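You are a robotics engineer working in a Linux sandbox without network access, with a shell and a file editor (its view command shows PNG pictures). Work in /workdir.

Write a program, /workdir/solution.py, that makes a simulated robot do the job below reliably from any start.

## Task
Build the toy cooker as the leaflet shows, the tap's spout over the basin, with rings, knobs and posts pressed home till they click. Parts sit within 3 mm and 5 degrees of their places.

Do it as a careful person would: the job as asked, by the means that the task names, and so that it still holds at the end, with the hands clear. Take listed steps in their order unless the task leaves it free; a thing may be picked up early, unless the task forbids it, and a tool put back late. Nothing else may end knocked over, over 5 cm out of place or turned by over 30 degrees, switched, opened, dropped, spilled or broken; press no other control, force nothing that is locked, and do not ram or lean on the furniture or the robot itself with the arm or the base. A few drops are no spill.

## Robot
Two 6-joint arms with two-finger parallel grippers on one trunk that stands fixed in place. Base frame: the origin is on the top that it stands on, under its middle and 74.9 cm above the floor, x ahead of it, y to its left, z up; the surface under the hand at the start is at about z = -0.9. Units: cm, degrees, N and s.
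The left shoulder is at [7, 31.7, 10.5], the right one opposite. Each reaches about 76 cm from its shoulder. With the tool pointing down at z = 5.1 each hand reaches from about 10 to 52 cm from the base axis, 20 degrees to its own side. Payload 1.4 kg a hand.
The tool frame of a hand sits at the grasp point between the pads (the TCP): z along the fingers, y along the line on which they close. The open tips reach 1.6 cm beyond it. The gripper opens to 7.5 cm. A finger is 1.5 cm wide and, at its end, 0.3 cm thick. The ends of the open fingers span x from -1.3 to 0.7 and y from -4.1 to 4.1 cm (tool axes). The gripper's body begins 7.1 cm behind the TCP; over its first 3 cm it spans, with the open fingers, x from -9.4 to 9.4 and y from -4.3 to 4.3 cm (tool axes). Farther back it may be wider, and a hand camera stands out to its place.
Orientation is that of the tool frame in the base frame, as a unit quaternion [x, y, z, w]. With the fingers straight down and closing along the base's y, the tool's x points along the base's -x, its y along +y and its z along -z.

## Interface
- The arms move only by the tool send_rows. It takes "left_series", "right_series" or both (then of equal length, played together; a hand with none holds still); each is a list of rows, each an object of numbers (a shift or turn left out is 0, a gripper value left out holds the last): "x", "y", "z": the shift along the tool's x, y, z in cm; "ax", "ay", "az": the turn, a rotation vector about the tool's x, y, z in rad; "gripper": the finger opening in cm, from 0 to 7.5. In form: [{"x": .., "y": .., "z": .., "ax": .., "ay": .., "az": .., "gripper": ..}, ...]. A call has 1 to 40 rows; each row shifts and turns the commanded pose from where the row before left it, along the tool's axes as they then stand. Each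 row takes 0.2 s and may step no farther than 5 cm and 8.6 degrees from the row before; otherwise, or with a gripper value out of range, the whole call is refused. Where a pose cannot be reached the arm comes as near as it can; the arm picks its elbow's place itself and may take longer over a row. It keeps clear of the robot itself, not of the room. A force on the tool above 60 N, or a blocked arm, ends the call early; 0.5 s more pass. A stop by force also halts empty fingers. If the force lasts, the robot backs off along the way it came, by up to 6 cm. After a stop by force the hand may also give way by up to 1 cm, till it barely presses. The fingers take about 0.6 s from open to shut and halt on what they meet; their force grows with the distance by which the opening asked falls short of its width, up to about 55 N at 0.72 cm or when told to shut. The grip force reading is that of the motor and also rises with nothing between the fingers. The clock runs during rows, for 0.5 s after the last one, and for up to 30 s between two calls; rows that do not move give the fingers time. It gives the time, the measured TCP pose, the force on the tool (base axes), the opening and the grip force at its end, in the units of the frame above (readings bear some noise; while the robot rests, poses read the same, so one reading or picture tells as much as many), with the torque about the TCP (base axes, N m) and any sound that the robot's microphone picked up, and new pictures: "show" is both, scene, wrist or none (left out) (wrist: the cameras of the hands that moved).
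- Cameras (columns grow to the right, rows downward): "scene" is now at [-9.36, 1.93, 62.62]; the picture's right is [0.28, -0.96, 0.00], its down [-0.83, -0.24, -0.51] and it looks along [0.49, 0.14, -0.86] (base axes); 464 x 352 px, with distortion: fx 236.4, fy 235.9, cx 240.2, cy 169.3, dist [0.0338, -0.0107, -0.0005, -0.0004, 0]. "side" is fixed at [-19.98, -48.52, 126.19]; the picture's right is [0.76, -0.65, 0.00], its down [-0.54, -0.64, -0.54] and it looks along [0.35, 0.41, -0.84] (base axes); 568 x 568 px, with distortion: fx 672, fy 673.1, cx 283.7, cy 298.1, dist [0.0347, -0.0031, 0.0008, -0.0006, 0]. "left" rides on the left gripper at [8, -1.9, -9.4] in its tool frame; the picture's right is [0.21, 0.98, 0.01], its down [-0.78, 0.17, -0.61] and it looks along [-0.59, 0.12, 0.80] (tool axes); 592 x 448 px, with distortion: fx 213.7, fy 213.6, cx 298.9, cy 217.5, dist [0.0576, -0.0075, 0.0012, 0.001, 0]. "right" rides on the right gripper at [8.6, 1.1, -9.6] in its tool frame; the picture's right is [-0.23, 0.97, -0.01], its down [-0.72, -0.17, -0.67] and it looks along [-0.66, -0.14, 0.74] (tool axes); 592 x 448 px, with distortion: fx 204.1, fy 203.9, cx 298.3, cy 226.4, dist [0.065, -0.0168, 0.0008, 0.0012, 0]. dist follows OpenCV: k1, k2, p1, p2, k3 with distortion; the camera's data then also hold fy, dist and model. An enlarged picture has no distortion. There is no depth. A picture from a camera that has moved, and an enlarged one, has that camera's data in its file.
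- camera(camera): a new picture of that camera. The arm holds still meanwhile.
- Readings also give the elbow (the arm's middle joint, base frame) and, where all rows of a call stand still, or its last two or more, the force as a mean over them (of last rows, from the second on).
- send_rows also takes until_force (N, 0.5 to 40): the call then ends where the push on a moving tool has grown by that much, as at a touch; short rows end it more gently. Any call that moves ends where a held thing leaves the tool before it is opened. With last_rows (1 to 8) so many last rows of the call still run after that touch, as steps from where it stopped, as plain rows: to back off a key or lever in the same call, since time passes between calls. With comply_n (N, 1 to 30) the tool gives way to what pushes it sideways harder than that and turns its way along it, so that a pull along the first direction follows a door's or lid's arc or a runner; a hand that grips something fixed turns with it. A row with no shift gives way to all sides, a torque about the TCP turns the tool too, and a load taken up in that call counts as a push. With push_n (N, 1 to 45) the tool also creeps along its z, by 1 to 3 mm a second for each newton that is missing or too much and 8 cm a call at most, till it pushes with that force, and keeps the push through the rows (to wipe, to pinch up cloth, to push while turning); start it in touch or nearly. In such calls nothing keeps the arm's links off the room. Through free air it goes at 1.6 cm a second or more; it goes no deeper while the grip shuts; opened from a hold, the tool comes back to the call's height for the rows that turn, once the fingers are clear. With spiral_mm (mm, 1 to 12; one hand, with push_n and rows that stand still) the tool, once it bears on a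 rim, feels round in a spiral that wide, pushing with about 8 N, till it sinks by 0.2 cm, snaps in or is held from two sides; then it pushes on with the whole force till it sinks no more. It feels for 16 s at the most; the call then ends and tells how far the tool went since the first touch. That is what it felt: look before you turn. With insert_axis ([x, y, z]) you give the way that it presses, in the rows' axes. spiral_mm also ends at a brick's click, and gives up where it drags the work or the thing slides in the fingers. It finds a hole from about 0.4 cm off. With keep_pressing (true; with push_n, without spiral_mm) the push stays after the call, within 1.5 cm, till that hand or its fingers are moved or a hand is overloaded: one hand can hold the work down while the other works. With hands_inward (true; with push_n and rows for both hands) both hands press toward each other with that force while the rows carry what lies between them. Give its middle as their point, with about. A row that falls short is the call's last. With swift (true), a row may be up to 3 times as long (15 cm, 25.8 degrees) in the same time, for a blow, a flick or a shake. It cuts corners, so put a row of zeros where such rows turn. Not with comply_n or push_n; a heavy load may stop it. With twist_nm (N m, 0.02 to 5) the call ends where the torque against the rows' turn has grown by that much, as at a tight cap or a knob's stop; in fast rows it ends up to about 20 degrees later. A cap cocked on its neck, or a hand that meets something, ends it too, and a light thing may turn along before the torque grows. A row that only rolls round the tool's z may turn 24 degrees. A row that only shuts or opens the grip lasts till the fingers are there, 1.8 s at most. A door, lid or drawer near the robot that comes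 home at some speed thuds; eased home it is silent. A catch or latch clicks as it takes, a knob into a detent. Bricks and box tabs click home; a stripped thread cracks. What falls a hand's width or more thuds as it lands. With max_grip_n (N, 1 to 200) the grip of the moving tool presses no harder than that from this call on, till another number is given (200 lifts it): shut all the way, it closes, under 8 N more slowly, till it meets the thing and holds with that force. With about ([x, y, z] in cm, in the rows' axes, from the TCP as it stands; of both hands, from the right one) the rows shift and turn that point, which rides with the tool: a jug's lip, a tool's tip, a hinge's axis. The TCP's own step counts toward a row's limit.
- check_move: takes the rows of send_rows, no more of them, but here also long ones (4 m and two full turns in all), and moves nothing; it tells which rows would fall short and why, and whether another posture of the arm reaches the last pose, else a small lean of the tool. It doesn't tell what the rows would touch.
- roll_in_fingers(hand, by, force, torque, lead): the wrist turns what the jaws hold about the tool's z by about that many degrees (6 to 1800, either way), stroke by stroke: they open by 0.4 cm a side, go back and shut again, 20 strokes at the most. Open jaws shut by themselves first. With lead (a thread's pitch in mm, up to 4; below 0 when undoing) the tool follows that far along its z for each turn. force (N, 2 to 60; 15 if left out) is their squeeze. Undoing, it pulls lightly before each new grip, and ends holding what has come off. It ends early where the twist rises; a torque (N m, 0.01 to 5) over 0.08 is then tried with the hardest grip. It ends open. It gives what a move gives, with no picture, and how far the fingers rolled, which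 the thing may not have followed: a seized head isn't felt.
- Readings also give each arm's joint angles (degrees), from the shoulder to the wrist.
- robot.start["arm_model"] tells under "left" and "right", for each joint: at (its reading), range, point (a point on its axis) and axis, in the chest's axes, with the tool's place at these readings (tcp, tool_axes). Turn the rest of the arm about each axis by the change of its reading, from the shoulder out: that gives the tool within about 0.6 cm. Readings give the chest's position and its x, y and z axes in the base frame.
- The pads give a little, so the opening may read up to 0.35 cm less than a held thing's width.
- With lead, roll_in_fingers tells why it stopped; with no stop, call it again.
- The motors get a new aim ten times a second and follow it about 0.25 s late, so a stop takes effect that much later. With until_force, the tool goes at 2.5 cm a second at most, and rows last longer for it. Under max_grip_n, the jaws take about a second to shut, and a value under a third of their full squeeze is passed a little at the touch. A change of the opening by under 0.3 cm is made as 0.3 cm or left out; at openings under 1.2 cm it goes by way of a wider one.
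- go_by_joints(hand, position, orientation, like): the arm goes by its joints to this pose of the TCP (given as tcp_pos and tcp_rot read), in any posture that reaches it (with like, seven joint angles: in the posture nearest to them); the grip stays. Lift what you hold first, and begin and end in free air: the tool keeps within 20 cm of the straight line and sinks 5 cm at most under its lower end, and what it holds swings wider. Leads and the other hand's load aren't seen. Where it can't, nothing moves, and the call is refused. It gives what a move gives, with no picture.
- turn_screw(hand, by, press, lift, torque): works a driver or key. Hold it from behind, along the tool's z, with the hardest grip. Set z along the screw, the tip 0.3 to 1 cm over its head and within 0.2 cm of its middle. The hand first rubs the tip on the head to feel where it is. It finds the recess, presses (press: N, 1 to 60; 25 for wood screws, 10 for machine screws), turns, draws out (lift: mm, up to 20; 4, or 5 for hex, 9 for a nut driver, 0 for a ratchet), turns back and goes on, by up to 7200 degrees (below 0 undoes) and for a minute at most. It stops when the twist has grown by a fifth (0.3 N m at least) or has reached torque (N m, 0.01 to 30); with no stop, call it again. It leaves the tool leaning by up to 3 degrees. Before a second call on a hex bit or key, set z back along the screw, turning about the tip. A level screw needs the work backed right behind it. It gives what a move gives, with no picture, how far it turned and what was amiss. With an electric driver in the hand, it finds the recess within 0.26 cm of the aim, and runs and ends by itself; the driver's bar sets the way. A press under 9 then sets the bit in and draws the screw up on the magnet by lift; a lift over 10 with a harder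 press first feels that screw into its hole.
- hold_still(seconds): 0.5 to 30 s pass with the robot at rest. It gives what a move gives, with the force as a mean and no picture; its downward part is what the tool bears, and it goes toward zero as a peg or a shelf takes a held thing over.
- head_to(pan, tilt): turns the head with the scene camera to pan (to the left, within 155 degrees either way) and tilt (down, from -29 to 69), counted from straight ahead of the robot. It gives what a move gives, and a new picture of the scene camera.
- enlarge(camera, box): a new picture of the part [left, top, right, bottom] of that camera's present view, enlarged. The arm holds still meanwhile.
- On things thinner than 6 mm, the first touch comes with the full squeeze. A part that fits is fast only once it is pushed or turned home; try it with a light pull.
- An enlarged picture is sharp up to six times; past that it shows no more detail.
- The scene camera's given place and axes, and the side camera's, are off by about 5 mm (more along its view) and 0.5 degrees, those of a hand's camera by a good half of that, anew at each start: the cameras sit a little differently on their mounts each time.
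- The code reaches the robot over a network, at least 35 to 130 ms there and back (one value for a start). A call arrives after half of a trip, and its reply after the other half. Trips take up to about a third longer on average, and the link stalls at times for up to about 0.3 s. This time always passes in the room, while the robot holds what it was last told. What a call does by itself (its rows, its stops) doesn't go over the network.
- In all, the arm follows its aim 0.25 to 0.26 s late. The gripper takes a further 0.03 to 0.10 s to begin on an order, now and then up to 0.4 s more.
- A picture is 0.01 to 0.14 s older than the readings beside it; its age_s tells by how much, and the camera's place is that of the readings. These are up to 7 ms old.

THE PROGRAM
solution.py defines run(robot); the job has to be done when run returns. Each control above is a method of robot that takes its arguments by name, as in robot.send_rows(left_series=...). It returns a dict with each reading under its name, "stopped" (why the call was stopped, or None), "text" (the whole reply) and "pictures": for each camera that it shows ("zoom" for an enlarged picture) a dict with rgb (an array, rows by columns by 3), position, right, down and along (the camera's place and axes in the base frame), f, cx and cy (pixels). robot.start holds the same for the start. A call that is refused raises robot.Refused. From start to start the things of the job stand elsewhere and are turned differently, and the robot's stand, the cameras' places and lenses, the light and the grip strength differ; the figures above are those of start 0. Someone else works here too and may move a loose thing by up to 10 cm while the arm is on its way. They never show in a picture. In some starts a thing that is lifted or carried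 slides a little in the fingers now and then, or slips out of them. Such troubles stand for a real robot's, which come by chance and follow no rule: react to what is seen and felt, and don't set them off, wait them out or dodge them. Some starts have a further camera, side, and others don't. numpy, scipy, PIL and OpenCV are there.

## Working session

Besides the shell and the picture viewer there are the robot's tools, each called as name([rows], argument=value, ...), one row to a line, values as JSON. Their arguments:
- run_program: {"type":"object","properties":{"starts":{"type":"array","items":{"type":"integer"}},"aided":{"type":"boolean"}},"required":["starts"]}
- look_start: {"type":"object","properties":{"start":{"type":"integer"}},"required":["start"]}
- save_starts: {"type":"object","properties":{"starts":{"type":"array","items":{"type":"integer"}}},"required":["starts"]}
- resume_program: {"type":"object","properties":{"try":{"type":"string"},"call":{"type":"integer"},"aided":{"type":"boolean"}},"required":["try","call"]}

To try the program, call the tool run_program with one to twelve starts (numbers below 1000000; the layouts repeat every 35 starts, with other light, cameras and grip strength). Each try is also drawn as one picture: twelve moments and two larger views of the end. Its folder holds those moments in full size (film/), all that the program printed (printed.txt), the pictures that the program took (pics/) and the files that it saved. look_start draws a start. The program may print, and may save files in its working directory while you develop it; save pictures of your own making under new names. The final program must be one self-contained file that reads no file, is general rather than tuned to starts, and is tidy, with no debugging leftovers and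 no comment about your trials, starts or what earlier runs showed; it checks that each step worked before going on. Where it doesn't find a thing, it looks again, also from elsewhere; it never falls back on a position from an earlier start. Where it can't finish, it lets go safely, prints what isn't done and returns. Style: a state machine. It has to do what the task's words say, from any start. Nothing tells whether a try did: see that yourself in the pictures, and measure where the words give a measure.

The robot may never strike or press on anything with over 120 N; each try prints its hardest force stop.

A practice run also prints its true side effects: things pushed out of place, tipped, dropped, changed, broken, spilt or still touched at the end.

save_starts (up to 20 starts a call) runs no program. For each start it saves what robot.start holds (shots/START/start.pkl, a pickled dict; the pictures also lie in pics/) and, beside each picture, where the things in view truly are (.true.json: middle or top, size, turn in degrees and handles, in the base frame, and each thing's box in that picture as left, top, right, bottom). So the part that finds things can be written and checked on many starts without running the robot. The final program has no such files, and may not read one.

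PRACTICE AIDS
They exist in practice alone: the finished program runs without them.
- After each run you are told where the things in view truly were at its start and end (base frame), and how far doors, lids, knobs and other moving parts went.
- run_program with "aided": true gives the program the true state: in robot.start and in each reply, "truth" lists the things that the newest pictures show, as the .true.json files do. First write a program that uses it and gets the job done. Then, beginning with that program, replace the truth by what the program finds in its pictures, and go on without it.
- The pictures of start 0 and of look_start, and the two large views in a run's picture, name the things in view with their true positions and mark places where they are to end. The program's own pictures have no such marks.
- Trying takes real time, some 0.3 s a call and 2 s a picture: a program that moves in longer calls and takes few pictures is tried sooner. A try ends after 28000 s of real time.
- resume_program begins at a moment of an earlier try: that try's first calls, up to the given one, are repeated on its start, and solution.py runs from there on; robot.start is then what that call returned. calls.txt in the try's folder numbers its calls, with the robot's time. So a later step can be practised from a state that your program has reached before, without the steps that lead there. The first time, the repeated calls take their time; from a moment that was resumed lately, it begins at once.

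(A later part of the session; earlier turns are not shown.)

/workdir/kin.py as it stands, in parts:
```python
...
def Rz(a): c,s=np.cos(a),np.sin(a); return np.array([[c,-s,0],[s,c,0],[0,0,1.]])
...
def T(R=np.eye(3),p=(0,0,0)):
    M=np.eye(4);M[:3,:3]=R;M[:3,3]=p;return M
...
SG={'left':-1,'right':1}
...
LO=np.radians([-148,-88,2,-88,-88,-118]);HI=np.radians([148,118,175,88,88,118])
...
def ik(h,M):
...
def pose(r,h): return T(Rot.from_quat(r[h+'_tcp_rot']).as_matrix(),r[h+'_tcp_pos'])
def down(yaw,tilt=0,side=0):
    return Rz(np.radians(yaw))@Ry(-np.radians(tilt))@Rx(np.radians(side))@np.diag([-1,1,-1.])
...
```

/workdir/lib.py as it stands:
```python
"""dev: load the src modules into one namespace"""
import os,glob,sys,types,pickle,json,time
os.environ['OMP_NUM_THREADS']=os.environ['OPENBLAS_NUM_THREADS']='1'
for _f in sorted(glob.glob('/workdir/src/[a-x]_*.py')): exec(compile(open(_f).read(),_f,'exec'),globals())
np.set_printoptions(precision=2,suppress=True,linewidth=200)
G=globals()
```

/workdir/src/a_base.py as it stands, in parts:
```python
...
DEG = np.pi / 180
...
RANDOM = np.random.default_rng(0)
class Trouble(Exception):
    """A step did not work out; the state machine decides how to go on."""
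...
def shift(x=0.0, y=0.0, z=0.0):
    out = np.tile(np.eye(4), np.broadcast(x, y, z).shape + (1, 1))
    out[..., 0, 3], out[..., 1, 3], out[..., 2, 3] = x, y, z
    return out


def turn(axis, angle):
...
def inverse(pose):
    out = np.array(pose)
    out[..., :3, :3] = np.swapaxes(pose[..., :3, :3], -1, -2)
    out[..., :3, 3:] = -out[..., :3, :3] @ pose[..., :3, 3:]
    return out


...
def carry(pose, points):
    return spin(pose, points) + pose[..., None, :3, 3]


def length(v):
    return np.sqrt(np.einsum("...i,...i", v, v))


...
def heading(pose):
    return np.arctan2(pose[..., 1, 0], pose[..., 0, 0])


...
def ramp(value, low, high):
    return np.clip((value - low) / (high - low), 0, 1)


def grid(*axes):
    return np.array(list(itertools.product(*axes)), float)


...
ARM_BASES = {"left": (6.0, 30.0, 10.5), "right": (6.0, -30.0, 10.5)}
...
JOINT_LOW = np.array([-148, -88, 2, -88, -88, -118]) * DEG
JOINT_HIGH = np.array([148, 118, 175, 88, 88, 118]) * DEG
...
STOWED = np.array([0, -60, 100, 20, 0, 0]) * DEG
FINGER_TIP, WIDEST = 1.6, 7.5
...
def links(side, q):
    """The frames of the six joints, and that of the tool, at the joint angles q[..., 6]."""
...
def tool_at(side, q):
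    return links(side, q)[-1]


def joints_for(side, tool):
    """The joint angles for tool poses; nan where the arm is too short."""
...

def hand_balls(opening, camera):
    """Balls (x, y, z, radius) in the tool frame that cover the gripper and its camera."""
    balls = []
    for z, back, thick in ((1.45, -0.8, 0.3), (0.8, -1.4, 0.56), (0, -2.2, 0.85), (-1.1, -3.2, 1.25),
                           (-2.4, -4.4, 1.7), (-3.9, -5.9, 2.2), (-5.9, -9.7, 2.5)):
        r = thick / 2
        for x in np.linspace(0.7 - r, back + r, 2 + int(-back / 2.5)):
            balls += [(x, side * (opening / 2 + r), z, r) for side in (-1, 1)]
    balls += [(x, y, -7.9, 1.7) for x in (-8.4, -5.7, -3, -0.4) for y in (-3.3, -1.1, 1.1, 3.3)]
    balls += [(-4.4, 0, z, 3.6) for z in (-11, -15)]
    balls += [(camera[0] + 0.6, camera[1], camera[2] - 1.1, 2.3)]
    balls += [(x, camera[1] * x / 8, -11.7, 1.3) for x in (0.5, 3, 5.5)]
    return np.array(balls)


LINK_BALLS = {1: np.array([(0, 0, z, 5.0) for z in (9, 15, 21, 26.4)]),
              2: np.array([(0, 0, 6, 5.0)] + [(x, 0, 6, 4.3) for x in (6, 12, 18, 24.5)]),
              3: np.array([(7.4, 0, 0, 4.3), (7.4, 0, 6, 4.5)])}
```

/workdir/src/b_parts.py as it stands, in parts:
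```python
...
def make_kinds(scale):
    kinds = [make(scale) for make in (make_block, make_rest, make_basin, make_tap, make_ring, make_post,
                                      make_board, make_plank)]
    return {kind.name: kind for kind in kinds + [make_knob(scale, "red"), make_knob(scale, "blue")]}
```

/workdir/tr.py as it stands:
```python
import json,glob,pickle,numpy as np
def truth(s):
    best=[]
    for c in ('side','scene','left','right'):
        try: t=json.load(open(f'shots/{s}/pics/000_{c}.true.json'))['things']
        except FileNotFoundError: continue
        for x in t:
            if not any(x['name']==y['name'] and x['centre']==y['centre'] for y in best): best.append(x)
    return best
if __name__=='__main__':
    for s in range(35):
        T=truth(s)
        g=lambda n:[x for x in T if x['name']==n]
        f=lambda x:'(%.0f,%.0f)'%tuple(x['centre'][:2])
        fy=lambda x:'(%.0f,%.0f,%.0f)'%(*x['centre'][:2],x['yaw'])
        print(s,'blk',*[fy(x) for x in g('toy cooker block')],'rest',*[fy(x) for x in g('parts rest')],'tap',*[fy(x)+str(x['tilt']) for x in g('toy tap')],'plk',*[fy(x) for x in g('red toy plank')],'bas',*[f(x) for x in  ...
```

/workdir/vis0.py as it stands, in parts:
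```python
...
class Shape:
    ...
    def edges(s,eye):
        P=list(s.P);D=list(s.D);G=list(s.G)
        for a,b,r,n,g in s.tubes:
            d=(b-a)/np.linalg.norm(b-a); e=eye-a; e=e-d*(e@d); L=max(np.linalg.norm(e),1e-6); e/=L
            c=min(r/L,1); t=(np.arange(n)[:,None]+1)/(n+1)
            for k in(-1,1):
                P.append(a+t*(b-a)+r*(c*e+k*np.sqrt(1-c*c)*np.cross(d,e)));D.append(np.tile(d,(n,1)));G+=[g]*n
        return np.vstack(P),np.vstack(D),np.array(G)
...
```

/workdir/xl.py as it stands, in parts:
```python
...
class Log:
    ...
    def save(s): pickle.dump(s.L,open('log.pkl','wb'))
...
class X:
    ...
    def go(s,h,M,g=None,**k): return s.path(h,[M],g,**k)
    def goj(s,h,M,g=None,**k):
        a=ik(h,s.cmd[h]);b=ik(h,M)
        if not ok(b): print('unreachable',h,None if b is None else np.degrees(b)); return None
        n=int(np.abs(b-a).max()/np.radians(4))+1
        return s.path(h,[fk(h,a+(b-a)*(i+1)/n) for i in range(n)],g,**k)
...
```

```bash
cd /workdir && python3 - <<'E'
s=open('src/a_base.py').read()
a=s.index('def hand_balls'); b=s.index('LINK_BALLS')
s=s[:a]+'''def hand_balls(camera):
    """Balls (x, y, z, radius, jaw) in the tool frame that cover the shut gripper and its camera."""
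    balls = []
    for z, back, thick in ((1.45, -0.8, 0.3), (0.8, -1.4, 0.56), (0, -2.2, 0.85), (-1.1, -3.2, 1.25),
                           (-2.4, -4.4, 1.7), (-3.9, -5.9, 2.2), (-5.9, -9.7, 2.5)):
        r = thick / 2
        for x in np.linspace(0.7 - r, back + r, 2 + int(-back / 2.5)):
            balls += [(x, jaw * r, z, r, jaw) for jaw in (-1, 1)]
    balls += [(x, y, -7.9, 1.7, 0) for x in (-8.4, -5.7, -3, -0.4) for y in (-3.3, -1.1, 1.1, 3.3)]
    balls += [(-4.4, 0, z, 3.6, 0) for z in (-11, -15)]
    balls += [(camera[0] + 0.6, camera[1], camera[2] - 1.1, 2.3, 0)]
    balls += [(x, camera[1] * x / 8, -11.7, 1.3, 0) for x in (0.5, 3, 5.5)]
    return np.array(balls)


'''+'''LINK_BALLS = {3: np.array([(7.4, 0, 0, 4.3), (7.4, 0, 6, 4.5)]),
              2: np.array([(x, 0, 6, 4.3) for x in (24.5, 18, 12, 6, 0)]),
              1: np.array([(0, 0, z, 5.0) for z in (26.4, 21, 15, 9)])}
ROBOT_BOXES = ([((6, y, 0), (4.5, 10.5, 2.2)) for y in (-30, 30)] + [((6, y, 7), (5, 5, 7)) for y in (-30, 30)]
               + [((0, 0, 0), (5, 5, 3.5)), ((0, 0, 5), (3, 3, 5)), ((-12, 0, 62), (8, 9, 8))]
               + [((-0.38 * (z - 8), 0, z), (3.5, 2.5, 5)) for z in (14, 24, 34, 44, 52)])
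'''
open('src/a_base.py','w').write(s)
E
cat > src/e_plan.py <<'E'


# ---------------------------------------------------------------- room and planning

class Thing:
    """One object of the toy; place is "table", "rest", "socket", "hand" or "home"."""

    def __init__(self, kind, pose, place="table"):
        self.kind, self.pose, self.place = kind, pose, place

    @property
    def middle(self):
        return carry(self.pose, self.kind.middle[None])[0]


def box_distance(points, boxes):
    out = np.full(points.shape[:-1], np.inf)
    for middle, half in boxes:
        beyond = abs(points - middle) - half
        out = np.minimum(out, length(np.maximum(beyond, 0)) + np.minimum(beyond.max(-1), 0))
    return out


class Room:
    """Everything that an arm must keep clear of."""
    CORNER, CELLS = np.array([-40.0, -100.0, 0.0]), (135, 200, 40)      # the 1 cm grid of the fixed things
    FAR = 9.0

    def __init__(self):
        self.table, self.things, self.arms, self.edges = 0.0, [], [], np.zeros((0, 3))
        self.set_clutter(np.zeros(self.CELLS[:2]))

    def set_clutter(self, heights):
        """Takes the height of whatever else stands on each cell of the table."""
        free = np.arange(self.CELLS[2]) + 1 > heights[:, :, None]
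        self.clutter = np.full(self.CELLS, self.FAR, np.float32)
        if not free.all():
            self.clutter[:] = np.minimum(ndimage.distance_transform_edt(free) - 0.5, self.FAR)

    def inset(self, points):
        """How far points lie inside the table's edges."""
        return np.min(-(points[..., :2] @ self.edges[:, :2].T + self.edges[:, 2]), -1, initial=99)

    def distance(self, points, skip=()):
        out = np.minimum(points[..., 2] - self.table, self.FAR)
        cells = np.moveaxis(points - self.CORNER - (0, 0, self.table), -1, 0)
        out = np.minimum(out, ndimage.map_coordinates(self.clutter, cells, order=1, mode="nearest"))
        for edge in self.edges[self.edges[:, 0] > 0.4]:                 # a wall may rise from any edge ahead
            out = np.minimum(out, -(points[..., :2] @ edge[:2] + edge[2]))
        for thing in self.things:
            if thing.place != "hand" and thing not in skip:
                near = length(points - thing.middle) < thing.kind.radius + self.FAR
                out[near] = np.minimum(out[near], box_distance(carry(inverse(thing.pose), points[near]),
                                                               thing.kind.boxes))
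        return out

    def clearance(self, arm, q, opening, skip=(), loaded=False):
        """The least room round an arm in each of the postures q[n, 6]."""
        centres, radii = arm.balls(q, opening, loaded)
        room = self.distance(centres, skip) - radii
        room[:, :4] += 0.45                                             # the fingertips work close to things
        hand = len(radii) - 9
        room[:, :hand] = np.minimum(room[:, :hand], box_distance(centres[:, :hand], ROBOT_BOXES[:4]) - radii[:hand])
        close = length(centres[..., :2] - (-8, 0)) < 24
        room[close] = np.minimum(room[close], box_distance(centres[close], ROBOT_BOXES[4:])
                                 - np.broadcast_to(radii, close.shape)[close])
        own = length(centres[:, 8:hand:2, None] - centres[:, None, -4:]) - radii[8:hand:2, None] - radii[-4:] + 1
        least = np.minimum(room.min(1), own.min((1, 2)))
        for other in self.arms:
            if other is not arm:
                there, sizes = other.balls(other.q[None], WIDEST)
                for centre, size in zip(there[0, sizes > 2], sizes[sizes > 2]):
                    least = np.minimum(least, (length(centres[:, ::2] - centre) - radii[::2]).min(1) - size - 3)
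        return least

    def path(self, arm, goal, margin=2.5):
        """Postures from the arm's own to the goal between which straight moves of the joints are free."""
        ends = np.array([arm.q, goal])
        room = self.clearance(arm, ends, arm.opening, loaded=True) - 0.15
        tips = tool_at(arm.side, ends)[:, :3, 3]

        def free(a, b):
            q = np.linspace(a, b, int(abs(b - a).max() / (2 * DEG)) + 2)
            away = length(tool_at(arm.side, q)[:, None, :3, 3] - tips)
            needed = np.minimum(margin, (room + 0.15 * away).min(1))
            return all((self.clearance(arm, q[i::3], arm.opening, loaded=True) >= needed[i::3]).all()
                       for i in range(min(3, len(q))))

        def raised(q, share):
            return q + share * (STOWED - q) * (0, 1, 1, 1, 0, 0)

        for attempt in range(250):
            share = 0.07 * attempt if attempt < 12 else RANDOM.uniform(0, 0.7, (2, 1))
            vias = raised(ends, share) + (attempt >= 12) * RANDOM.normal(0, (0.25, 0.15, 0.2, 0.3, 0.2, 0.4), (2, 6))
            way = [ends[0], *np.clip(vias, *arm.limits(1 * DEG)), ends[1]]
            if attempt == 0:
                way = list(ends)
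            if all(free(a, b) for a, b in zip(way, way[1:])):
                for i in (2, 1)[:len(way) - 2]:
                    if free(way[i - 1], way[i + 1]):
                        del way[i]
                return way[1:]
        raise Trouble(f"no free way for the {arm.side} arm")


Spot = namedtuple("Spot", "pose place lift")
Move = namedtuple("Move", "arm grasp source target")
Table = namedtuple("Table", "spot costs poses")


def jaw_room(kind, grasp, taking):
    """The opening of the jaws before they take a part, or after they let it go."""
    return np.minimum(kind.widths[grasp] + (2.4 if taking else 1.0), WIDEST)


class Planner:
    """Chooses arms and grasps, and places to put a part down between two grasps."""

    def __init__(self, room):
        self.room = room

    def posture_costs(self, arm, tools, opening, skip=()):
        """A cost for each tool pose that grows near the joints' ends and near obstacles; inf if it is out."""
        q = joints_for(arm.side, tools)
        low, high = arm.limits()
        spare = np.nan_to_num(np.minimum(q - low, high - q).min(-1), nan=-1)
        ok = (spare > 2.5 * DEG) & (np.nan_to_num(q[..., 2]) < 150 * DEG) & (np.nan_to_num(q[..., 2]) > 38 * DEG)
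        costs = np.full(spare.shape, np.inf)
        if ok.any():
            room = self.room.clearance(arm, q[ok], np.broadcast_to(opening, ok.shape)[ok], skip)
            cost = 1.5 * ramp(spare[ok], 12 * DEG, 0) ** 2 + 3 * ramp(room, 1.6, 0.3) ** 2
            costs[ok] = np.where(room > 0.45, cost + ramp(q[ok][:, 2], 65 * DEG, 38 * DEG), np.inf)
        return costs

    def table(self, thing, spot, taking):
        """For each arm and grasp the cost of working at a spot, and the twin of the spot's pose that gives it."""
        kind, costs, poses = thing.kind, [], []
        twins, grasps = spot.pose @ kind.twins, np.arange(len(kind.grasps))
        tools = twins[:, None] @ kind.grasps
        opening = np.broadcast_to(jaw_room(kind, grasps, taking), tools.shape[:2])
        for arm in self.room.arms:
            cost = np.where(arm.fits(kind) & (tools[..., 2, 2] < 0.1), 0.0, np.inf)
            for stage in (shift(z=spot.lift + 1) @ tools, tools, tools @ shift(z=-4), shift(z=spot.lift / 2) @ tools):
                left = np.isfinite(cost)
                cost[left] = np.maximum(cost[left], self.posture_costs(arm, stage[left], opening[left], [thing]))
            q = np.nan_to_num(joints_for(arm.side, tools))
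            cost += 0.15 * q[..., 5] ** 2 + 0.3 * q[..., 4] ** 2
            costs.append(cost.min(0))
            poses.append(twins[cost.argmin(0)])
        return Table(spot, np.array(costs), np.array(poses))

    def best_move(self, thing, source, target, shunned):
        costs = source.costs + target.costs + thing.kind.costs
        for (side, grasp), count in shunned.items():
            costs[[arm.side for arm in self.room.arms].index(side), grasp] += 1.5 * count
        arm, grasp = np.unravel_index(costs.argmin(), costs.shape)
        return costs[arm, grasp], Move(self.room.arms[arm], grasp, source.poses[arm, grasp],
                                       target.spot._replace(pose=target.poses[arm, grasp]))

    def free_spots(self, thing, count):
        """Places on the table, well within reach and apart from each other, where a part can be put down."""
        room, kind = self.room, thing.kind
        points = grid(np.arange(14, 52, 3), np.arange(-45, 60, 3), [room.table + 1.0])
        around = points[:, None] + grid(*[np.linspace(-1, 1, 7) * (kind.radius + 1.5)] * 2, [0])
        space = np.minimum(room.distance(around, [thing]), box_distance(around, ROBOT_BOXES)).min(1)
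        roomy = room.distance(points + (0, 0, 6), [thing])
        reach = np.array([length(points[:, :2] - base[:2]) for base in ARM_BASES.values()])
        costs = abs(reach - 33).max(0) / 10 - roomy + length(points - thing.middle) / 40
        costs[(space < 0.95) | (room.inset(points) < kind.radius + 6)] = np.inf
        chosen = []
        while len(chosen) < count and np.isfinite(costs).any():
            chosen.append(points[costs.argmin()])
            costs[length(points - chosen[-1]) < 11] = np.inf
        return [shift(x, y, room.table) for x, y, _ in chosen]

    def route(self, thing, goal, halts=(), shunned=None, depth=2):
        """The cost and the first move of the best way to bring a part to its goal; None where there is none.

        The part may be put down on the table on the way, and in the spots given as halts.
        """
        shunned, kind = shunned or {}, thing.kind
        lift = {"table": 2.0, "rest": 3.0, "socket": kind.entry + 1}[thing.place]
        start, end = self.table(thing, Spot(thing.pose, thing.place, lift), True), self.table(thing, goal, False)
        best = self.best_move(thing, start, end, shunned)
        if best[0] > 6 and depth and np.isfinite(start.costs).any() and np.isfinite(end.costs).any():
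            yaws = np.arange(0, 360, 30 * len(kind.twins) ** (not kind.round)) * DEG
            lying = [Spot(place @ turn(Z, yaw) @ lie, "table", 2.0)
                     for place in self.free_spots(thing, 4 if thing.place == "table" else 0)
                     for lie in kind.lies if kind.round or lie[2, :3] @ thing.pose[2, :3] > 0.9
                     for yaw in (yaws[:1] if kind.round and abs(lie[2, 2]) > 0.9 else yaws)]
            lying, halts = ([self.table(thing, spot, True) for spot in spots] for spots in (lying, halts))
            onward = [(self.best_move(thing, halt, end, {})[0] + 3, halt) for halt in halts]
            for table in lying + halts:
                cost, move = self.best_move(thing, start, table, shunned)
                rest = min(more + self.best_move(thing, table, to, {})[0] for more, to in [(0, end)] + onward)
                if cost + rest + 3 < best[0]:
                    best = cost + rest + 3, move
        return best if np.isfinite(best[0]) else None
E
cat > src/d_arm.py <<'E'


# ---------------------------------------------------------------- the arms

class Arm:
    def __init__(self, side, camera):
        self.side, self.camera = side, camera
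        self.hand = hand_balls(camera[:3, 3])
        self.q, self.opening, self.load, self.grip = STOWED, WIDEST, None, None
        self.offsets = np.zeros(6)

    def limits(self, margin=0.0):
        return JOINT_LOW + self.offsets + margin, JOINT_HIGH + self.offsets - margin

    def open_hand(self, opening):
        """The centres of the hand's balls in the tool frame, for one or many openings."""
        return self.hand[:, :3] + np.multiply.outer(np.multiply.outer(opening / 2, self.hand[:, 4]), (0, 1, 0))

    def balls(self, q, opening, loaded=False):
        """Centres and radii of balls that cover the hand, what it holds, and the links, in postures q[n, 6]."""
        frames = links(self.side, q)
        groups = [(frames[-1], self.open_hand(opening), self.hand[:, 3])]
        if loaded and self.load:
            groups.append((frames[-1] @ self.grip, self.load.kind.balls[:, :3], self.load.kind.balls[:, 3]))
        groups += [(frames[link], balls[:, :3], balls[:, 3]) for link, balls in LINK_BALLS.items()]
        return (np.concatenate([carry(frame, centres) for frame, centres, _ in groups], 1),
                np.concatenate([radii for _, _, radii in groups]))

    def fits(self, kind):
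        """Which grasps keep all of the hand but its pads clear of the part."""
        room = box_distance(carry(kind.grasps, self.open_hand(kind.widths + 1.6)), kind.boxes) - self.hand[:, 3]
        return (room > np.where(self.hand[:, 4] == 0, 0.6, 0.1)).all(1)
E
cat > tplan.py <<'E'
from lib import *
from tr import truth
def world(s):
    Tt=truth(s); g=lambda n:[x for x in Tt if x['name']==n]
    b=g('toy cooker block')[0]; sc=b['size'][0]/27; z0=b['foot_top_z'][0]; K=make_kinds(sc); room=Room(); room.table=z0
    def at(t,kind,lie=0,dz=0,dy=0): return shift(*t['centre'][:2],z0+dz)@turn(Z,(t['yaw']+dy)*DEG)
    names={'toy cooker block':'block','parts rest':'rest','toy sink basin':'basin','toy tap':'tap','toy hob ring':'ring','red toy knob':'red knob','blue toy knob':'blue knob','grooved post':'post','tiled back board':'board','red toy plank':'plank'}
    H=np.zeros(room.CELLS[:2]); P=grid(np.arange(room.CELLS[0]),np.arange(room.CELLS[1]),[0])+room.CORNER
    for t in Tt:
        if t['name'] in names:
            k=K[names[t['name']]]; M=at(t,k)
            if k.name in('post','board'): room.things.append(Thing(k,shift(z=.6*sc)@M,'rest'))
            else: room.things.append(Thing(k,M@k.lies[(s%2) if k.name=='tap' else 0]))
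        else:
            l=carry(inverse(at(t,0)),P); H[((abs(l[:,0])<t['size'][0]/2)&(abs(l[:,1])<t['size'][1]/2)).reshape(H.shape)]=t['size'][2]+3
    room.set_clutter(H)
    room.arms=[Arm('left',shift(8,-1.9,-9.4)),Arm('right',shift(8.6,1.1,-9.6))]
    return room,K,sc
if __name__=='__main__':
  for s in (map(int,sys.argv[1:]) if sys.argv[1:] else range(35)):
    t0=time.time(); room,K,sc=world(s); pl=Planner(room); B=[t for t in room.things if t.kind.name=='block'][0].pose; out=[]
    for name,p in STEPS:
        goal=Spot(B@shift(*np.array(p)*sc),'home',K[name].entry+.6); cand=[t for t in room.things if t.kind.name==name and t.place!='home']
        if not cand: out.append('?'); continue
        halts=[Spot(goal.pose@turn(Z,a*DEG),'socket',goal.lift) for a in(90,180,270)] if name=='tap' else []
        rs=[(pl.route(t,goal,halts),t) for t in cand]; r,t=min(rs,key=lambda r:r[0][0] if r[0] else 99)
        if r: m=r[1]; out.append('%s%s%.0f/%d'%(m.arm.side[0].upper(),{'home':'','table':'t','socket':'s'}[m.target.place],r[0],np.degrees(np.arccos(-K[name].grasps[m.grasp][2,2]))))
        else: out.append('**'+name[:5])
        t.pose=goal.pose; t.place='home'
    print(s,' '.join('%-8s'%o for o in out),'%.1fs'%(time.time()-t0),flush=True)
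E
python3 tplan.py
```

```text
0 **basin  **tap    L3/7     L3/7     L2/7     L2/7     Rt7/10   L1/10    L1/19    **board  R8/45    4.3s
1 **basin  **tap    L3/7     L3/0     L2/0     L2/0     L2/7     L4/40    **post   **board  **plank  1.2s
2 **basin  **tap    L3/15    R4/24    L2/7     L2/7     R2/7     L2/40    **post   **board  Rt12/0   1.6s
3 **basin  **tap    R3/7     R3/7     R2/7     R3/0     R2/7     L1/10    L2/30    L2/41    R3/38    1.9s
4 **basin  **tap    L3/15    L3/15    L2/0     L4/32    R2/15    L1/10    L1/19    **board  Rt11/17  1.5s
5 **basin  **tap    R3/7     R3/24    R2/0     R2/0     R2/7     L1/19    L4/30    L2/34    R2/24    1.5s
6 **basin  **tap    R3/7     R3/0     R2/7     L2/7     R2/7     L1/19    L4/48    R4/55    R5/38    1.4s
7 **basin  **tap    L3/7     L5/40    L2/0     L2/0     L2/0     L1/19    L3/40    **board  **plank  1.9s
8 **basin  **tap    L3/7     R3/24    L2/0     L2/15    L2/15    L0/10    L2/10    **board  R3/38    1.3s
9 **basin  **tap    L3/7     L3/7     L2/0     L5/40    L2/7     L1/10    L1/19    **board  R5/45    1.8s
10 **basin  **tap    L3/7     L4/32    R2/15    R4/32    R3/10    L1/19    L3/40    **board  Rt8/10   2.2s
11 **basin  Lt11/90  L3/24    R4/32    L3/24    L2/0     L3/0     L3/40    L2/10    L5/41    L3/31    1.7s
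12 **basin  **tap    R3/7     R3/0     R2/0     R2/0     R3/24    L2/30    L1/10    L2/34    R2/17    1.2s
13 **basin  **tap    R3/7     R3/7     R2/7     R2/7     R2/15    L1/10    L1/10    **board  R4/38    2.0s
14 **basin  **tap    R3/7     L3/15    R2/0     R2/15    L3/15    L1/10    L1/10    **board  R5/45    1.4s
15 **basin  **tap    L3/7     R4/32    L2/7     R3/24    R3/24    L1/10    L2/30    **board  R5/45    1.8s
16 **basin  **tap    L3/7     L3/0     R2/7     R5/40    R3/24    L1/19    L1/30    L2/27    Rt13/0   1.4s
17 **basin  Rt15/89  R3/15    R4/24    R2/10    R3/10    R2/7     R1/19    R2/19    R1/34    R2/24    1.6s
18 **basin  **tap    L3/7     L3/15    L2/0     L3/24    L2/0     L1/19    L1/19    **board  **plank  1.1s
19 **basin  **tap    L3/7     L5/40    L3/24    L4/32    L2/7     L1/10    L1/19    **board  **plank  3.4s
20 **basin  **tap    R3/7     R3/0     R2/0     R2/0     R2/0     R1/19    L2/30    **board  **plank  1.7s
21 **basin  Ls8/47   L3/7     R3/7     L2/7     R2/15    R2/7     L1/10    L1/19    L2/27    R5/45    2.0s
22 **basin  **tap    L3/7     R3/10    L2/7     R2/7     R2/7     L1/10    L2/30    L3/34    R4/38    1.4s
23 **basin  Lt11/89  L3/7     L3/24    L2/7     R4/32    R3/15    L3/48    L2/30    **board  R4/38    3.6s
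24 **basin  **tap    R3/7     **ring   R4/32    R6/40    R2/0     L1/30    **post   L3/48    **plank  5.8s
25 **basin  Rt12/89  R3/0     R3/0     R2/0     R2/0     R2/7     L1/10    L2/30    L2/27    R2/24    2.1s
26 **basin  **tap    R3/7     R3/7     R2/0     R2/0     R2/0     L1/19    L3/48    L2/41    **plank  1.9s
27 **basin  **tap    L3/7     R5/40    L2/7     L2/0     L2/0     L1/19    L1/19    L1/27    L3/38    1.9s
28 **basin  **tap    R3/7     R3/7     R2/7     R2/7     R2/15    L1/10    L2/40    **board  R5/45    2.0s
29 **basin  **tap    L3/7     L4/32    L2/15    L3/24    R2/7     L1/19    L2/40    **board  R6/45    2.2s
30 **basin  **tap    L3/7     L3/7     L2/7     L2/7     L2/0     L3/48    L2/40    **board  **plank  1.3s
31 **basin  Ls8/47   L3/7     R4/32    R2/0     R3/24    R3/15    L1/19    L2/10    L1/27    R2/24    2.2s
32 **basin  **tap    R3/7     R3/0     R2/7     R2/0     R2/0     R2/40    L2/19    R2/48    R2/24    1.5s
33 **basin  **tap    L3/15    L3/0     L3/15    R2/15    L2/7     L1/19    L2/30    **board  Rt9/10   2.1s
34 **basin  **tap    L3/7     L4/24    L2/0     L2/0     L2/7     L1/19    L3/48    L1/34    L2/17    1.4s
```

```bash
cd /workdir && cat > tdiag.py <<'E'
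from tplan import *
name=sys.argv[1]
for s in map(int,sys.argv[2:]):
    room,K,sc=world(s); pl=Planner(room); B=[t for t in room.things if t.kind.name=='block'][0].pose
    for n,p in STEPS:
        goal=Spot(B@shift(*np.array(p)*sc),'home',K[n].entry+.6); t=[t for t in room.things if t.kind.name==n and t.place!='home'][0]
        if n==name: break
        t.pose=goal.pose; t.place='home'
    k=K[name]; print('start',s,'fits',room.arms[0].fits(k).sum(),len(k.grasps),'B',B[:2,3],np.degrees(heading(B)).round())
    spots=[('src',Spot(t.pose,t.place,3)),('goal',goal)]+([('h%d'%a,Spot(goal.pose@turn(Z,a*DEG),'socket',goal.lift)) for a in(90,180,270)] if name=='tap' else [])
    for lab,sp in spots:
        tb=pl.table(t,sp,lab=='src')
        for a,arm in enumerate(room.arms):
            tools=(sp.pose@k.twins)[:,None]@k.grasps; ok=np.ones(tools.shape[:2],bool)
            for st in (tools,shift(z=sp.lift+1)@tools):
                q=joints_for(arm.side,st); ok&=np.nan_to_num(np.minimum(q-JOINT_LOW,JOINT_HIGH-q).min(-1),nan=-1)>2.5*DEG
            f=np.nonzero(np.isfinite(tb.costs[a]))[0]
            print('  ',lab,arm.side,'ik',ok.any(0).sum(),'ik&fit',(ok.any(0)&arm.fits(k)).sum(),'ok',f[:30])
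E
python3 tdiag.py tap 5 12 3; python3 tdiag.py board 13 14 28 33; python3 - <<'E'
from tplan import *
room,K,sc=world(5)
for n in ('tap','board'):
    print(room.arms[0].fits(K[n]).astype(int)[:58] if n=='tap' else room.arms[0].fits(K[n]).astype(int).reshape(6,9,3).sum(2))
E
```

```text
start 5 fits 38 58 B [20.3 -5.2] -89.0
   src left ik 7 ik&fit 6 ok []
   src right ik 0 ik&fit 0 ok []
   goal left ik 15 ik&fit 5 ok [50 51 57]
   goal right ik 25 ik&fit 15 ok [11 13 15 48 49 50 51]
   h90 left ik 23 ik&fit 13 ok [54 55 56]
   h90 right ik 25 ik&fit 15 ok [48 49 50 51]
   h180 left ik 15 ik&fit 5 ok [52 55 56]
   h180 right ik 25 ik&fit 15 ok [35 37 39 53 54 55 56]
   h270 left ik 23 ik&fit 13 ok [49 50 51]
   h270 right ik 25 ik&fit 15 ok [53 54 55 56]
start 12 fits 38 58 B [30.3 -4.2] 79.0
   src left ik 32 ik&fit 22 ok []
   src right ik 0 ik&fit 0 ok []
   goal left ik 25 ik&fit 15 ok [11 53 54 55 56]
   goal right ik 16 ik&fit 6 ok [48 52 54 55 56]
   h90 left ik 14 ik&fit 4 ok [48 49 50 51]
   h90 right ik 23 ik&fit 13 ok [10 11 12 13 15 54 55 56]
   h180 left ik 25 ik&fit 15 ok [35 48 49 50 51]
   h180 right ik 16 ik&fit 6 ok [49 50 51 53 57]
   h270 left ik 14 ik&fit 4 ok [53 54 55 56]
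   h270 right ik 23 ik&fit 13 ok [34 35 36 37 39 49 50 51]
start 3 fits 38 58 B [30.8 -3.1] 3.0
   src left ik 12 ik&fit 12 ok [18 19 22 23]
   src right ik 23 ik&fit 13 ok [12 14 15 16 17 18 19]
   goal left ik 15 ik&fit 5 ok [54 55 56]
   goal right ik 15 ik&fit 5 ok [49 50 51]
   h90 left ik 15 ik&fit 5 ok [54 55 56]
   h90 right ik 15 ik&fit 5 ok [54 55 56]
   h180 left ik 15 ik&fit 5 ok [49 50 51]
   h180 right ik 15 ik&fit 5 ok [54 55 56]
   h270 left ik 15 ik&fit 5 ok [49 50 51]
   h270 right ik 15 ik&fit 5 ok [49 50 51]
start 13 fits 103 162 B [26.   7.8] 24.0
   src left ik 129 ik&fit 73 ok [ 1  2  5 21 28 29 31 32 34 35 38 48 54 55 56 57 58 59 60 61 62 63 64 65 67 68 75 81 82 83]
   src right ik 0 ik&fit 0 ok []
   goal left ik 0 ik&fit 0 ok []
   goal right ik 50 ik&fit 28 ok [39 40 42 67 68 69 70 72]
start 14 fits 109 162 B [29.8 12.3] 28.0
   src left ik 99 ik&fit 55 ok [  1   2  21  27  28  29  31  32  48  54  55  56  57  58  59  62  75  81  82  83  84  85  86  87  88  89  92 102 108 109]
   src right ik 0 ik&fit 0 ok []
   goal left ik 22 ik&fit 0 ok []
   goal right ik 40 ik&fit 28 ok [42 69 70 72]
start 28 fits 91 162 B [36.1  2.7] 7.0
   src left ik 101 ik&fit 48 ok [  1   2  21  27  28  29  32  48  54  55  56  57  58  59  62  75  81  82  83  84  85  86  87 102 108 109 110 111 112 113]
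   src right ik 1 ik&fit 1 ok []
   goal left ik 70 ik&fit 25 ok [38 39 40 42 63]
   goal right ik 27 ik&fit 10 ok []
start 33 fits 93 162 B [30.9  9.6] -106.0
   src left ik 160 ik&fit 91 ok [ 21  48  75  81  82  83  84  85 102 108 109 110 111 112 113 114 135 136 137 138 139 140 141]
   src right ik 0 ik&fit 0 ok []
   goal left ik 0 ik&fit 0 ok []
   goal right ik 60 ik&fit 34 ok [ 9 36 37 38 39 40 42 65 66 67 69 72]
[0 0 0 0 0 0 0 0 0 0 1 1 1 1 1 1 1 1 1 1 1 1 1 1 0 0 0 0 0 0 0 0 0 0 1 1 1 1 1 1 1 1 1 1 1 1 1 1 1 1 1 1 1 1 1 1 1 1]
[[3 3 3 3 3 3 3 1 0]
 [3 3 3 3 3 3 2 1 0]
 [3 3 3 3 3 3 2 1 0]
 [3 3 3 3 3 3 2 2 0]
 [3 3 2 0 0 0 0 3 2]
 [3 3 1 0 0 0 0 3 3]]
```

```bash
cd /workdir && cat > exp5.py <<'E'
def run(robot):
    x=X(robot); R=x.R
    def blk(r):
        b=[t for t in r['truth'] if t['name']=='toy cooker block'][0]; return b
    b=blk(robot.start); sc=b['size'][0]/27
    B=T(Rz(np.radians(b['yaw'])),[*b['centre'][:2],b['foot_top_z'][0]+6.1*sc])
    best=None
    for h in SG:
        for sw in (90,-90):
          for tilt in (0,10,-10):
            G=T(np.eye(3),[11.4*sc,-.6*sc,0])@T(down(sw,tilt))@T(np.eye(3),[.6,0,0])
            ends=[T(np.eye(3),[0,d*f,0])@B@T(Rz(np.radians(a*f)))@G for a,d in [(50,0)] for f in (0,.5,1)]+[T(np.eye(3),[0,0,5])@B@G]
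            qs=[ik(h,M) for M in ends]
            if all(ok(q,3) for q in qs):
                c=min(min((q-LO).min(),(HI-q).min()) for q in qs)
                if best is None or c>best[0]: best=(c,h,G)
    c,h,G=best
    x.go(h,T(np.eye(3),[0,0,3])@x.cmd[h])
    x.goj(h,T(np.eye(3),[0,0,5])@B@G,g=7.2,show='wrist'); x.go(h,B@G,show='wrist'); r=R.send_rows(**{h+'_series':[dict(gripper=0)]},show='both')
    print('w',r[h+'_grip_width'],r[h+'_finger_force'])
    for f in (.2,.4,.6,.8,1):
        r=x.go(h,T(np.eye(3),[-7*f,0,0])@B@T(Rz(np.radians(50*f)))@G,show='scene'); b=blk(r); print(b['centre'],b['yaw'],b['tilt'],r[h+'_grip_width'],r[h+'_moment'])
    x.go(h,pose(r,h)); R.send_rows(**{h+'_series':[dict(gripper=7.2)]}); x.go(h,T(np.eye(3),[0,0,5])@x.cmd[h],show='both')
    R.save()
E
cat kin.py xl.py exp5.py > solution.py
```

```text
(no output)
```

run_program(starts=[5,12], aided=true)

```text
start 5: the program ran to its end; ended at 16 s after 12 calls; force stops 0; side effects: none; picture: runs/008_start5/film.png
truly, at the start (base frame, cm): toy cooker block middle [20.3, -5.2, 3.3], turned -89.0 degrees; toy sink basin middle [11.9, -42.9, 1.0], turned 26.0 degrees; toy tap middle [40.5, 10.8, 0.6], turned -129.0 degrees; tiled back board middle [32.9, 30.7, 5.2], turned 100.0 degrees; red toy plank middle [49.7, -39.2, 0.5], turned 79.0 degrees; toy hob ring middle [29.8, -34.3, 0.5], turned 163.0 degrees; toy hob ring middle [45.4, -6.4, 0.5], turned -173.0 degrees; red toy knob middle [24.7, -41.4, 0.7], turned 74.0 degrees; red toy knob middle [24.5, -23.9, 0.7], turned 58.0 degrees; blue toy knob middle [39.4, -8.1, 0.7], turned 7.0 degrees; grooved post middle [27.4, 37.8, 7.0], turned 100.0 degrees; grooved post middle [30.0, 22.2, 7.0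], turned 98.0 degrees; parts rest middle [30.7, 30.3, 0.8], turned -80.0 degrees; leaflet middle [61.7, 3.3, 13.8], turned -78.0 degrees; pencil case middle [68.6, -51.2, 3.0], turned -146.0 degrees; ball of twine middle [64.8, 58.5, 3.2], turned -24.0 degrees
truly, at the end (base frame, cm): toy cooker block middle [18.2, -4.3, 3.3], turned -56.0 degrees; toy sink basin middle [11.9, -42.9, 1.0], turned 26.0 degrees; toy tap middle [40.5, 10.8, 0.6], turned -129.0 degrees; tiled back board middle [32.9, 30.7, 5.2], turned 100.0 degrees; red toy plank middle [49.7, -39.2, 0.5], turned 79.0 degrees; toy hob ring middle [29.8, -34.3, 0.5], turned 163.0 degrees; toy hob ring middle [45.4, -6.4, 0.5], turned -173.0 degrees; red toy knob middle [24.7, -41.4, 0.7], turned 74.0 degrees; red toy knob middle [24.5, -23.9, 0.7], turned 58.0 degrees; blue toy knob middle [39.4, -8.1, 0.7], turned 7.0 degrees; grooved post middle [27.4, 37.8, 7.0], turned 100.0 degrees; grooved post middle [30.0, 22.2, 7.0], turned 98.0 degrees; parts rest middle [30.7, 30.3, 0.8], turned -80.0 degrees; leaflet middle [61.7, 3.3, 13.8], turned -78.0 degrees; ball of twine middle [64.8, 58.5, 3.2], turned -24.0 degrees
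1 right err [ 0.68  0.03 -0.37] [ 0.  -2.3  0.1] [-3.6, 0.8, -2.5] None 0.8
2 right err [-0.12 -0.02 -0.56] [ 0.2  0.1 -0.2] [2.6, 1.1, 1.2] None 4.5
3 right err [-0.08  0.13  0.38] [ 0.5 -0.2 -0. ] [1.3, -0.1, 10.6] None 5.5
w 4.16 57.5
5 right err [-0.08  0.68  0.34] [ 1.9 -0.5 -2.9] [-1.3, 4.3, 10.2] None 8.2
[20.1, -5.7, 3.3] -86.0 0 4.16 [-0.88, 0.17, -0.5]
6 right err [0.09 0.37 0.36] [ 1.1 -1.1 -4.5] [-1.3, 0.2, 9.7] None 9.2
[19.4, -5.9, 3.3] -79.0 0 4.16 [-0.26, 0.09, -0.65]
7 right err [0.58 0.05 0.4 ] [ 1.3 -1.8 -6.3] [-0.5, -1.9, 10.4] None 10.3
[18.8, -5.9, 3.3] -72.0 0 4.18 [0.02, 0.14, -0.81]
8 right err [1.06 0.06 0.48] [ 1.2 -2.7 -7.2] [0.3, -4.4, 7.8] None 11.4
[18.0, -5.5, 3.3] -63.0 0 4.18 [0.2, 0.26, -0.98]
9 right err [2.   0.3  0.55] [  2.5  -3.8 -11. ] [7.7, -4.7, 5.8] None 12.4
[18.0, -4.6, 3.3] -58.0 0 4.18 [0.5, 1.07, -1.29]
10 right err [0.5  0.27 0.07] [ 1.2 -1.8 -0.5] [-0.6, -3.4, 2.5] None 13.5
12 right err [ 0.06 -0.27 -0.65] [-0.4 -0.5 -0.1] [0.1, -0.9, -1.0] None 15.6

start 12: the program ran to its end; ended at 15 s after 12 calls; force stops 0; side effects: none; picture: runs/008_start12/film.png
truly, at the start (base frame, cm): toy cooker block middle [30.3, -4.2, 2.9], turned 79.0 degrees; toy sink basin middle [32.6, -30.8, 0.4], turned -171.0 degrees; toy tap middle [16.6, 24.1, 0.0], turned 119.0 degrees; tiled back board middle [41.8, 27.1, 4.8], turned 93.0 degrees; red toy plank middle [39.9, -46.5, -0.1], turned 73.0 degrees; toy hob ring middle [23.5, -35.3, -0.1], turned -13.0 degrees; toy hob ring middle [15.4, -53.0, -0.1], turned -151.0 degrees; red toy knob middle [21.3, -43.2, 0.1], turned -25.0 degrees; red toy knob middle [17.1, -22.5, 0.1], turned -119.0 degrees; blue toy knob middle [44.6, -11.2, 0.1], turned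 -42.0 degrees; grooved post middle [36.3, 35.2, 6.8], turned 93.0 degrees; grooved post middle [37.3, 18.5, 6.8], turned 93.0 degrees; parts rest middle [39.0, 27.0, 0.2], turned -87.0 degrees; leaflet middle [62.4, -16.5, 12.0], turned -99.0 degrees; pencil case middle [53.3, -66.2, 2.4], turned -115.0 degrees; ball of twine middle [77.9, 39.2, 2.6], turned -56.0 degrees
truly, at the end (base frame, cm): toy cooker block middle [29.1, -5.3, 2.9], turned 85.0 degrees; toy sink basin middle [32.6, -30.8, 0.4], turned -171.0 degrees; toy tap middle [12.4, 19.5, 0.0], turned 145.0 degrees; tiled back board middle [23.8, 22.5, 4.8], turned 140.0 degrees; red toy plank middle [39.9, -46.5, -0.1], turned 73.0 degrees; toy hob ring middle [23.5, -35.3, -0.1], turned -13.0 degrees; toy hob ring middle [15.4, -53.0, -0.1], turned -151.0 degrees; red toy knob middle [21.3, -43.2, 0.1], turned -25.0 degrees; red toy knob middle [17.1, -22.5, 0.1], turned -119.0 degrees; blue toy knob middle [44.6, -11.2, 0.1], turned -42.0 degrees; grooved post middle [14.1, 24.2, 6.8], turned 140.0 degrees; grooved post middle [27.5, 14.2, 6.8], turned 140.0 degrees; parts rest middle [21.9, 20.4, 0.2], turned -40.0 degrees; leaflet middle [62.4, -16.5, 12.0], turned -99.0 degrees; pencil case middle [53.3, -66.2, 2.4], turned -115.0 degrees
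1 left err [-0.1   0.02  0.02] [-0.  -0.1  0. ] [-5.5, -1.1, -2.2] None 0.8
2 left err [0.17 0.62 0.18] [ 1.8 -0.3  0.2] [1.1, 1.3, -0.8] None 3.6
3 left err [-0.2   0.92  2.49] [ 1.2 -0.6  0.3] [-0.4, 2.8, 15.7] None 4.6
w 2.33 58.5
5 left err [2.32 2.6  2.28] [ 5.7 -6.9 -0.5] [4.6, 3.7, 14.3] None 6.9
[30.3, -4.3, 2.9] 79.0 0 2.28 [0.45, -0.11, -0.23]
6 left err [4.1  2.1  2.15] [  5.2 -11.2   0.9] [4.5, 5.6, 10.2] None 8.0
[30.3, -4.4, 2.9] 79.0 0 2.28 [0.55, -0.48, -0.21]
7 left err [5.97 2.07 2.19] [  4.1 -14.4   4. ] [13.4, 8.7, 12.0] None 9.0
[30.1, -4.5, 2.9] 79.0 0 2.26 [-0.25, 0.17, -0.01]
8 left err [6.41 2.24 2.15] [  5.  -16.4   4.7] [10.2, 11.7, 5.7] None 10.2
[29.6, -4.9, 2.9] 82.0 0 2.26 [-0.22, -0.06, 0.04]
9 left err [6.25 2.6  2.16] [  5.6 -16.4   2.4] [12.9, 9.0, 12.0] None 11.3
[29.1, -5.3, 2.9] 85.0 0 2.23 [0.02, -0.18, -0.1]
10 left err [0.36 0.63 0.14] [ 1.5 -0.7  0.2] [1.7, -2.5, 0.9] None 12.6
12 left err [ 0.23  0.12 -0.23] [ 0.9 -0.2 -0.2] [1.1, 0.9, -1.4] None 14.8
```

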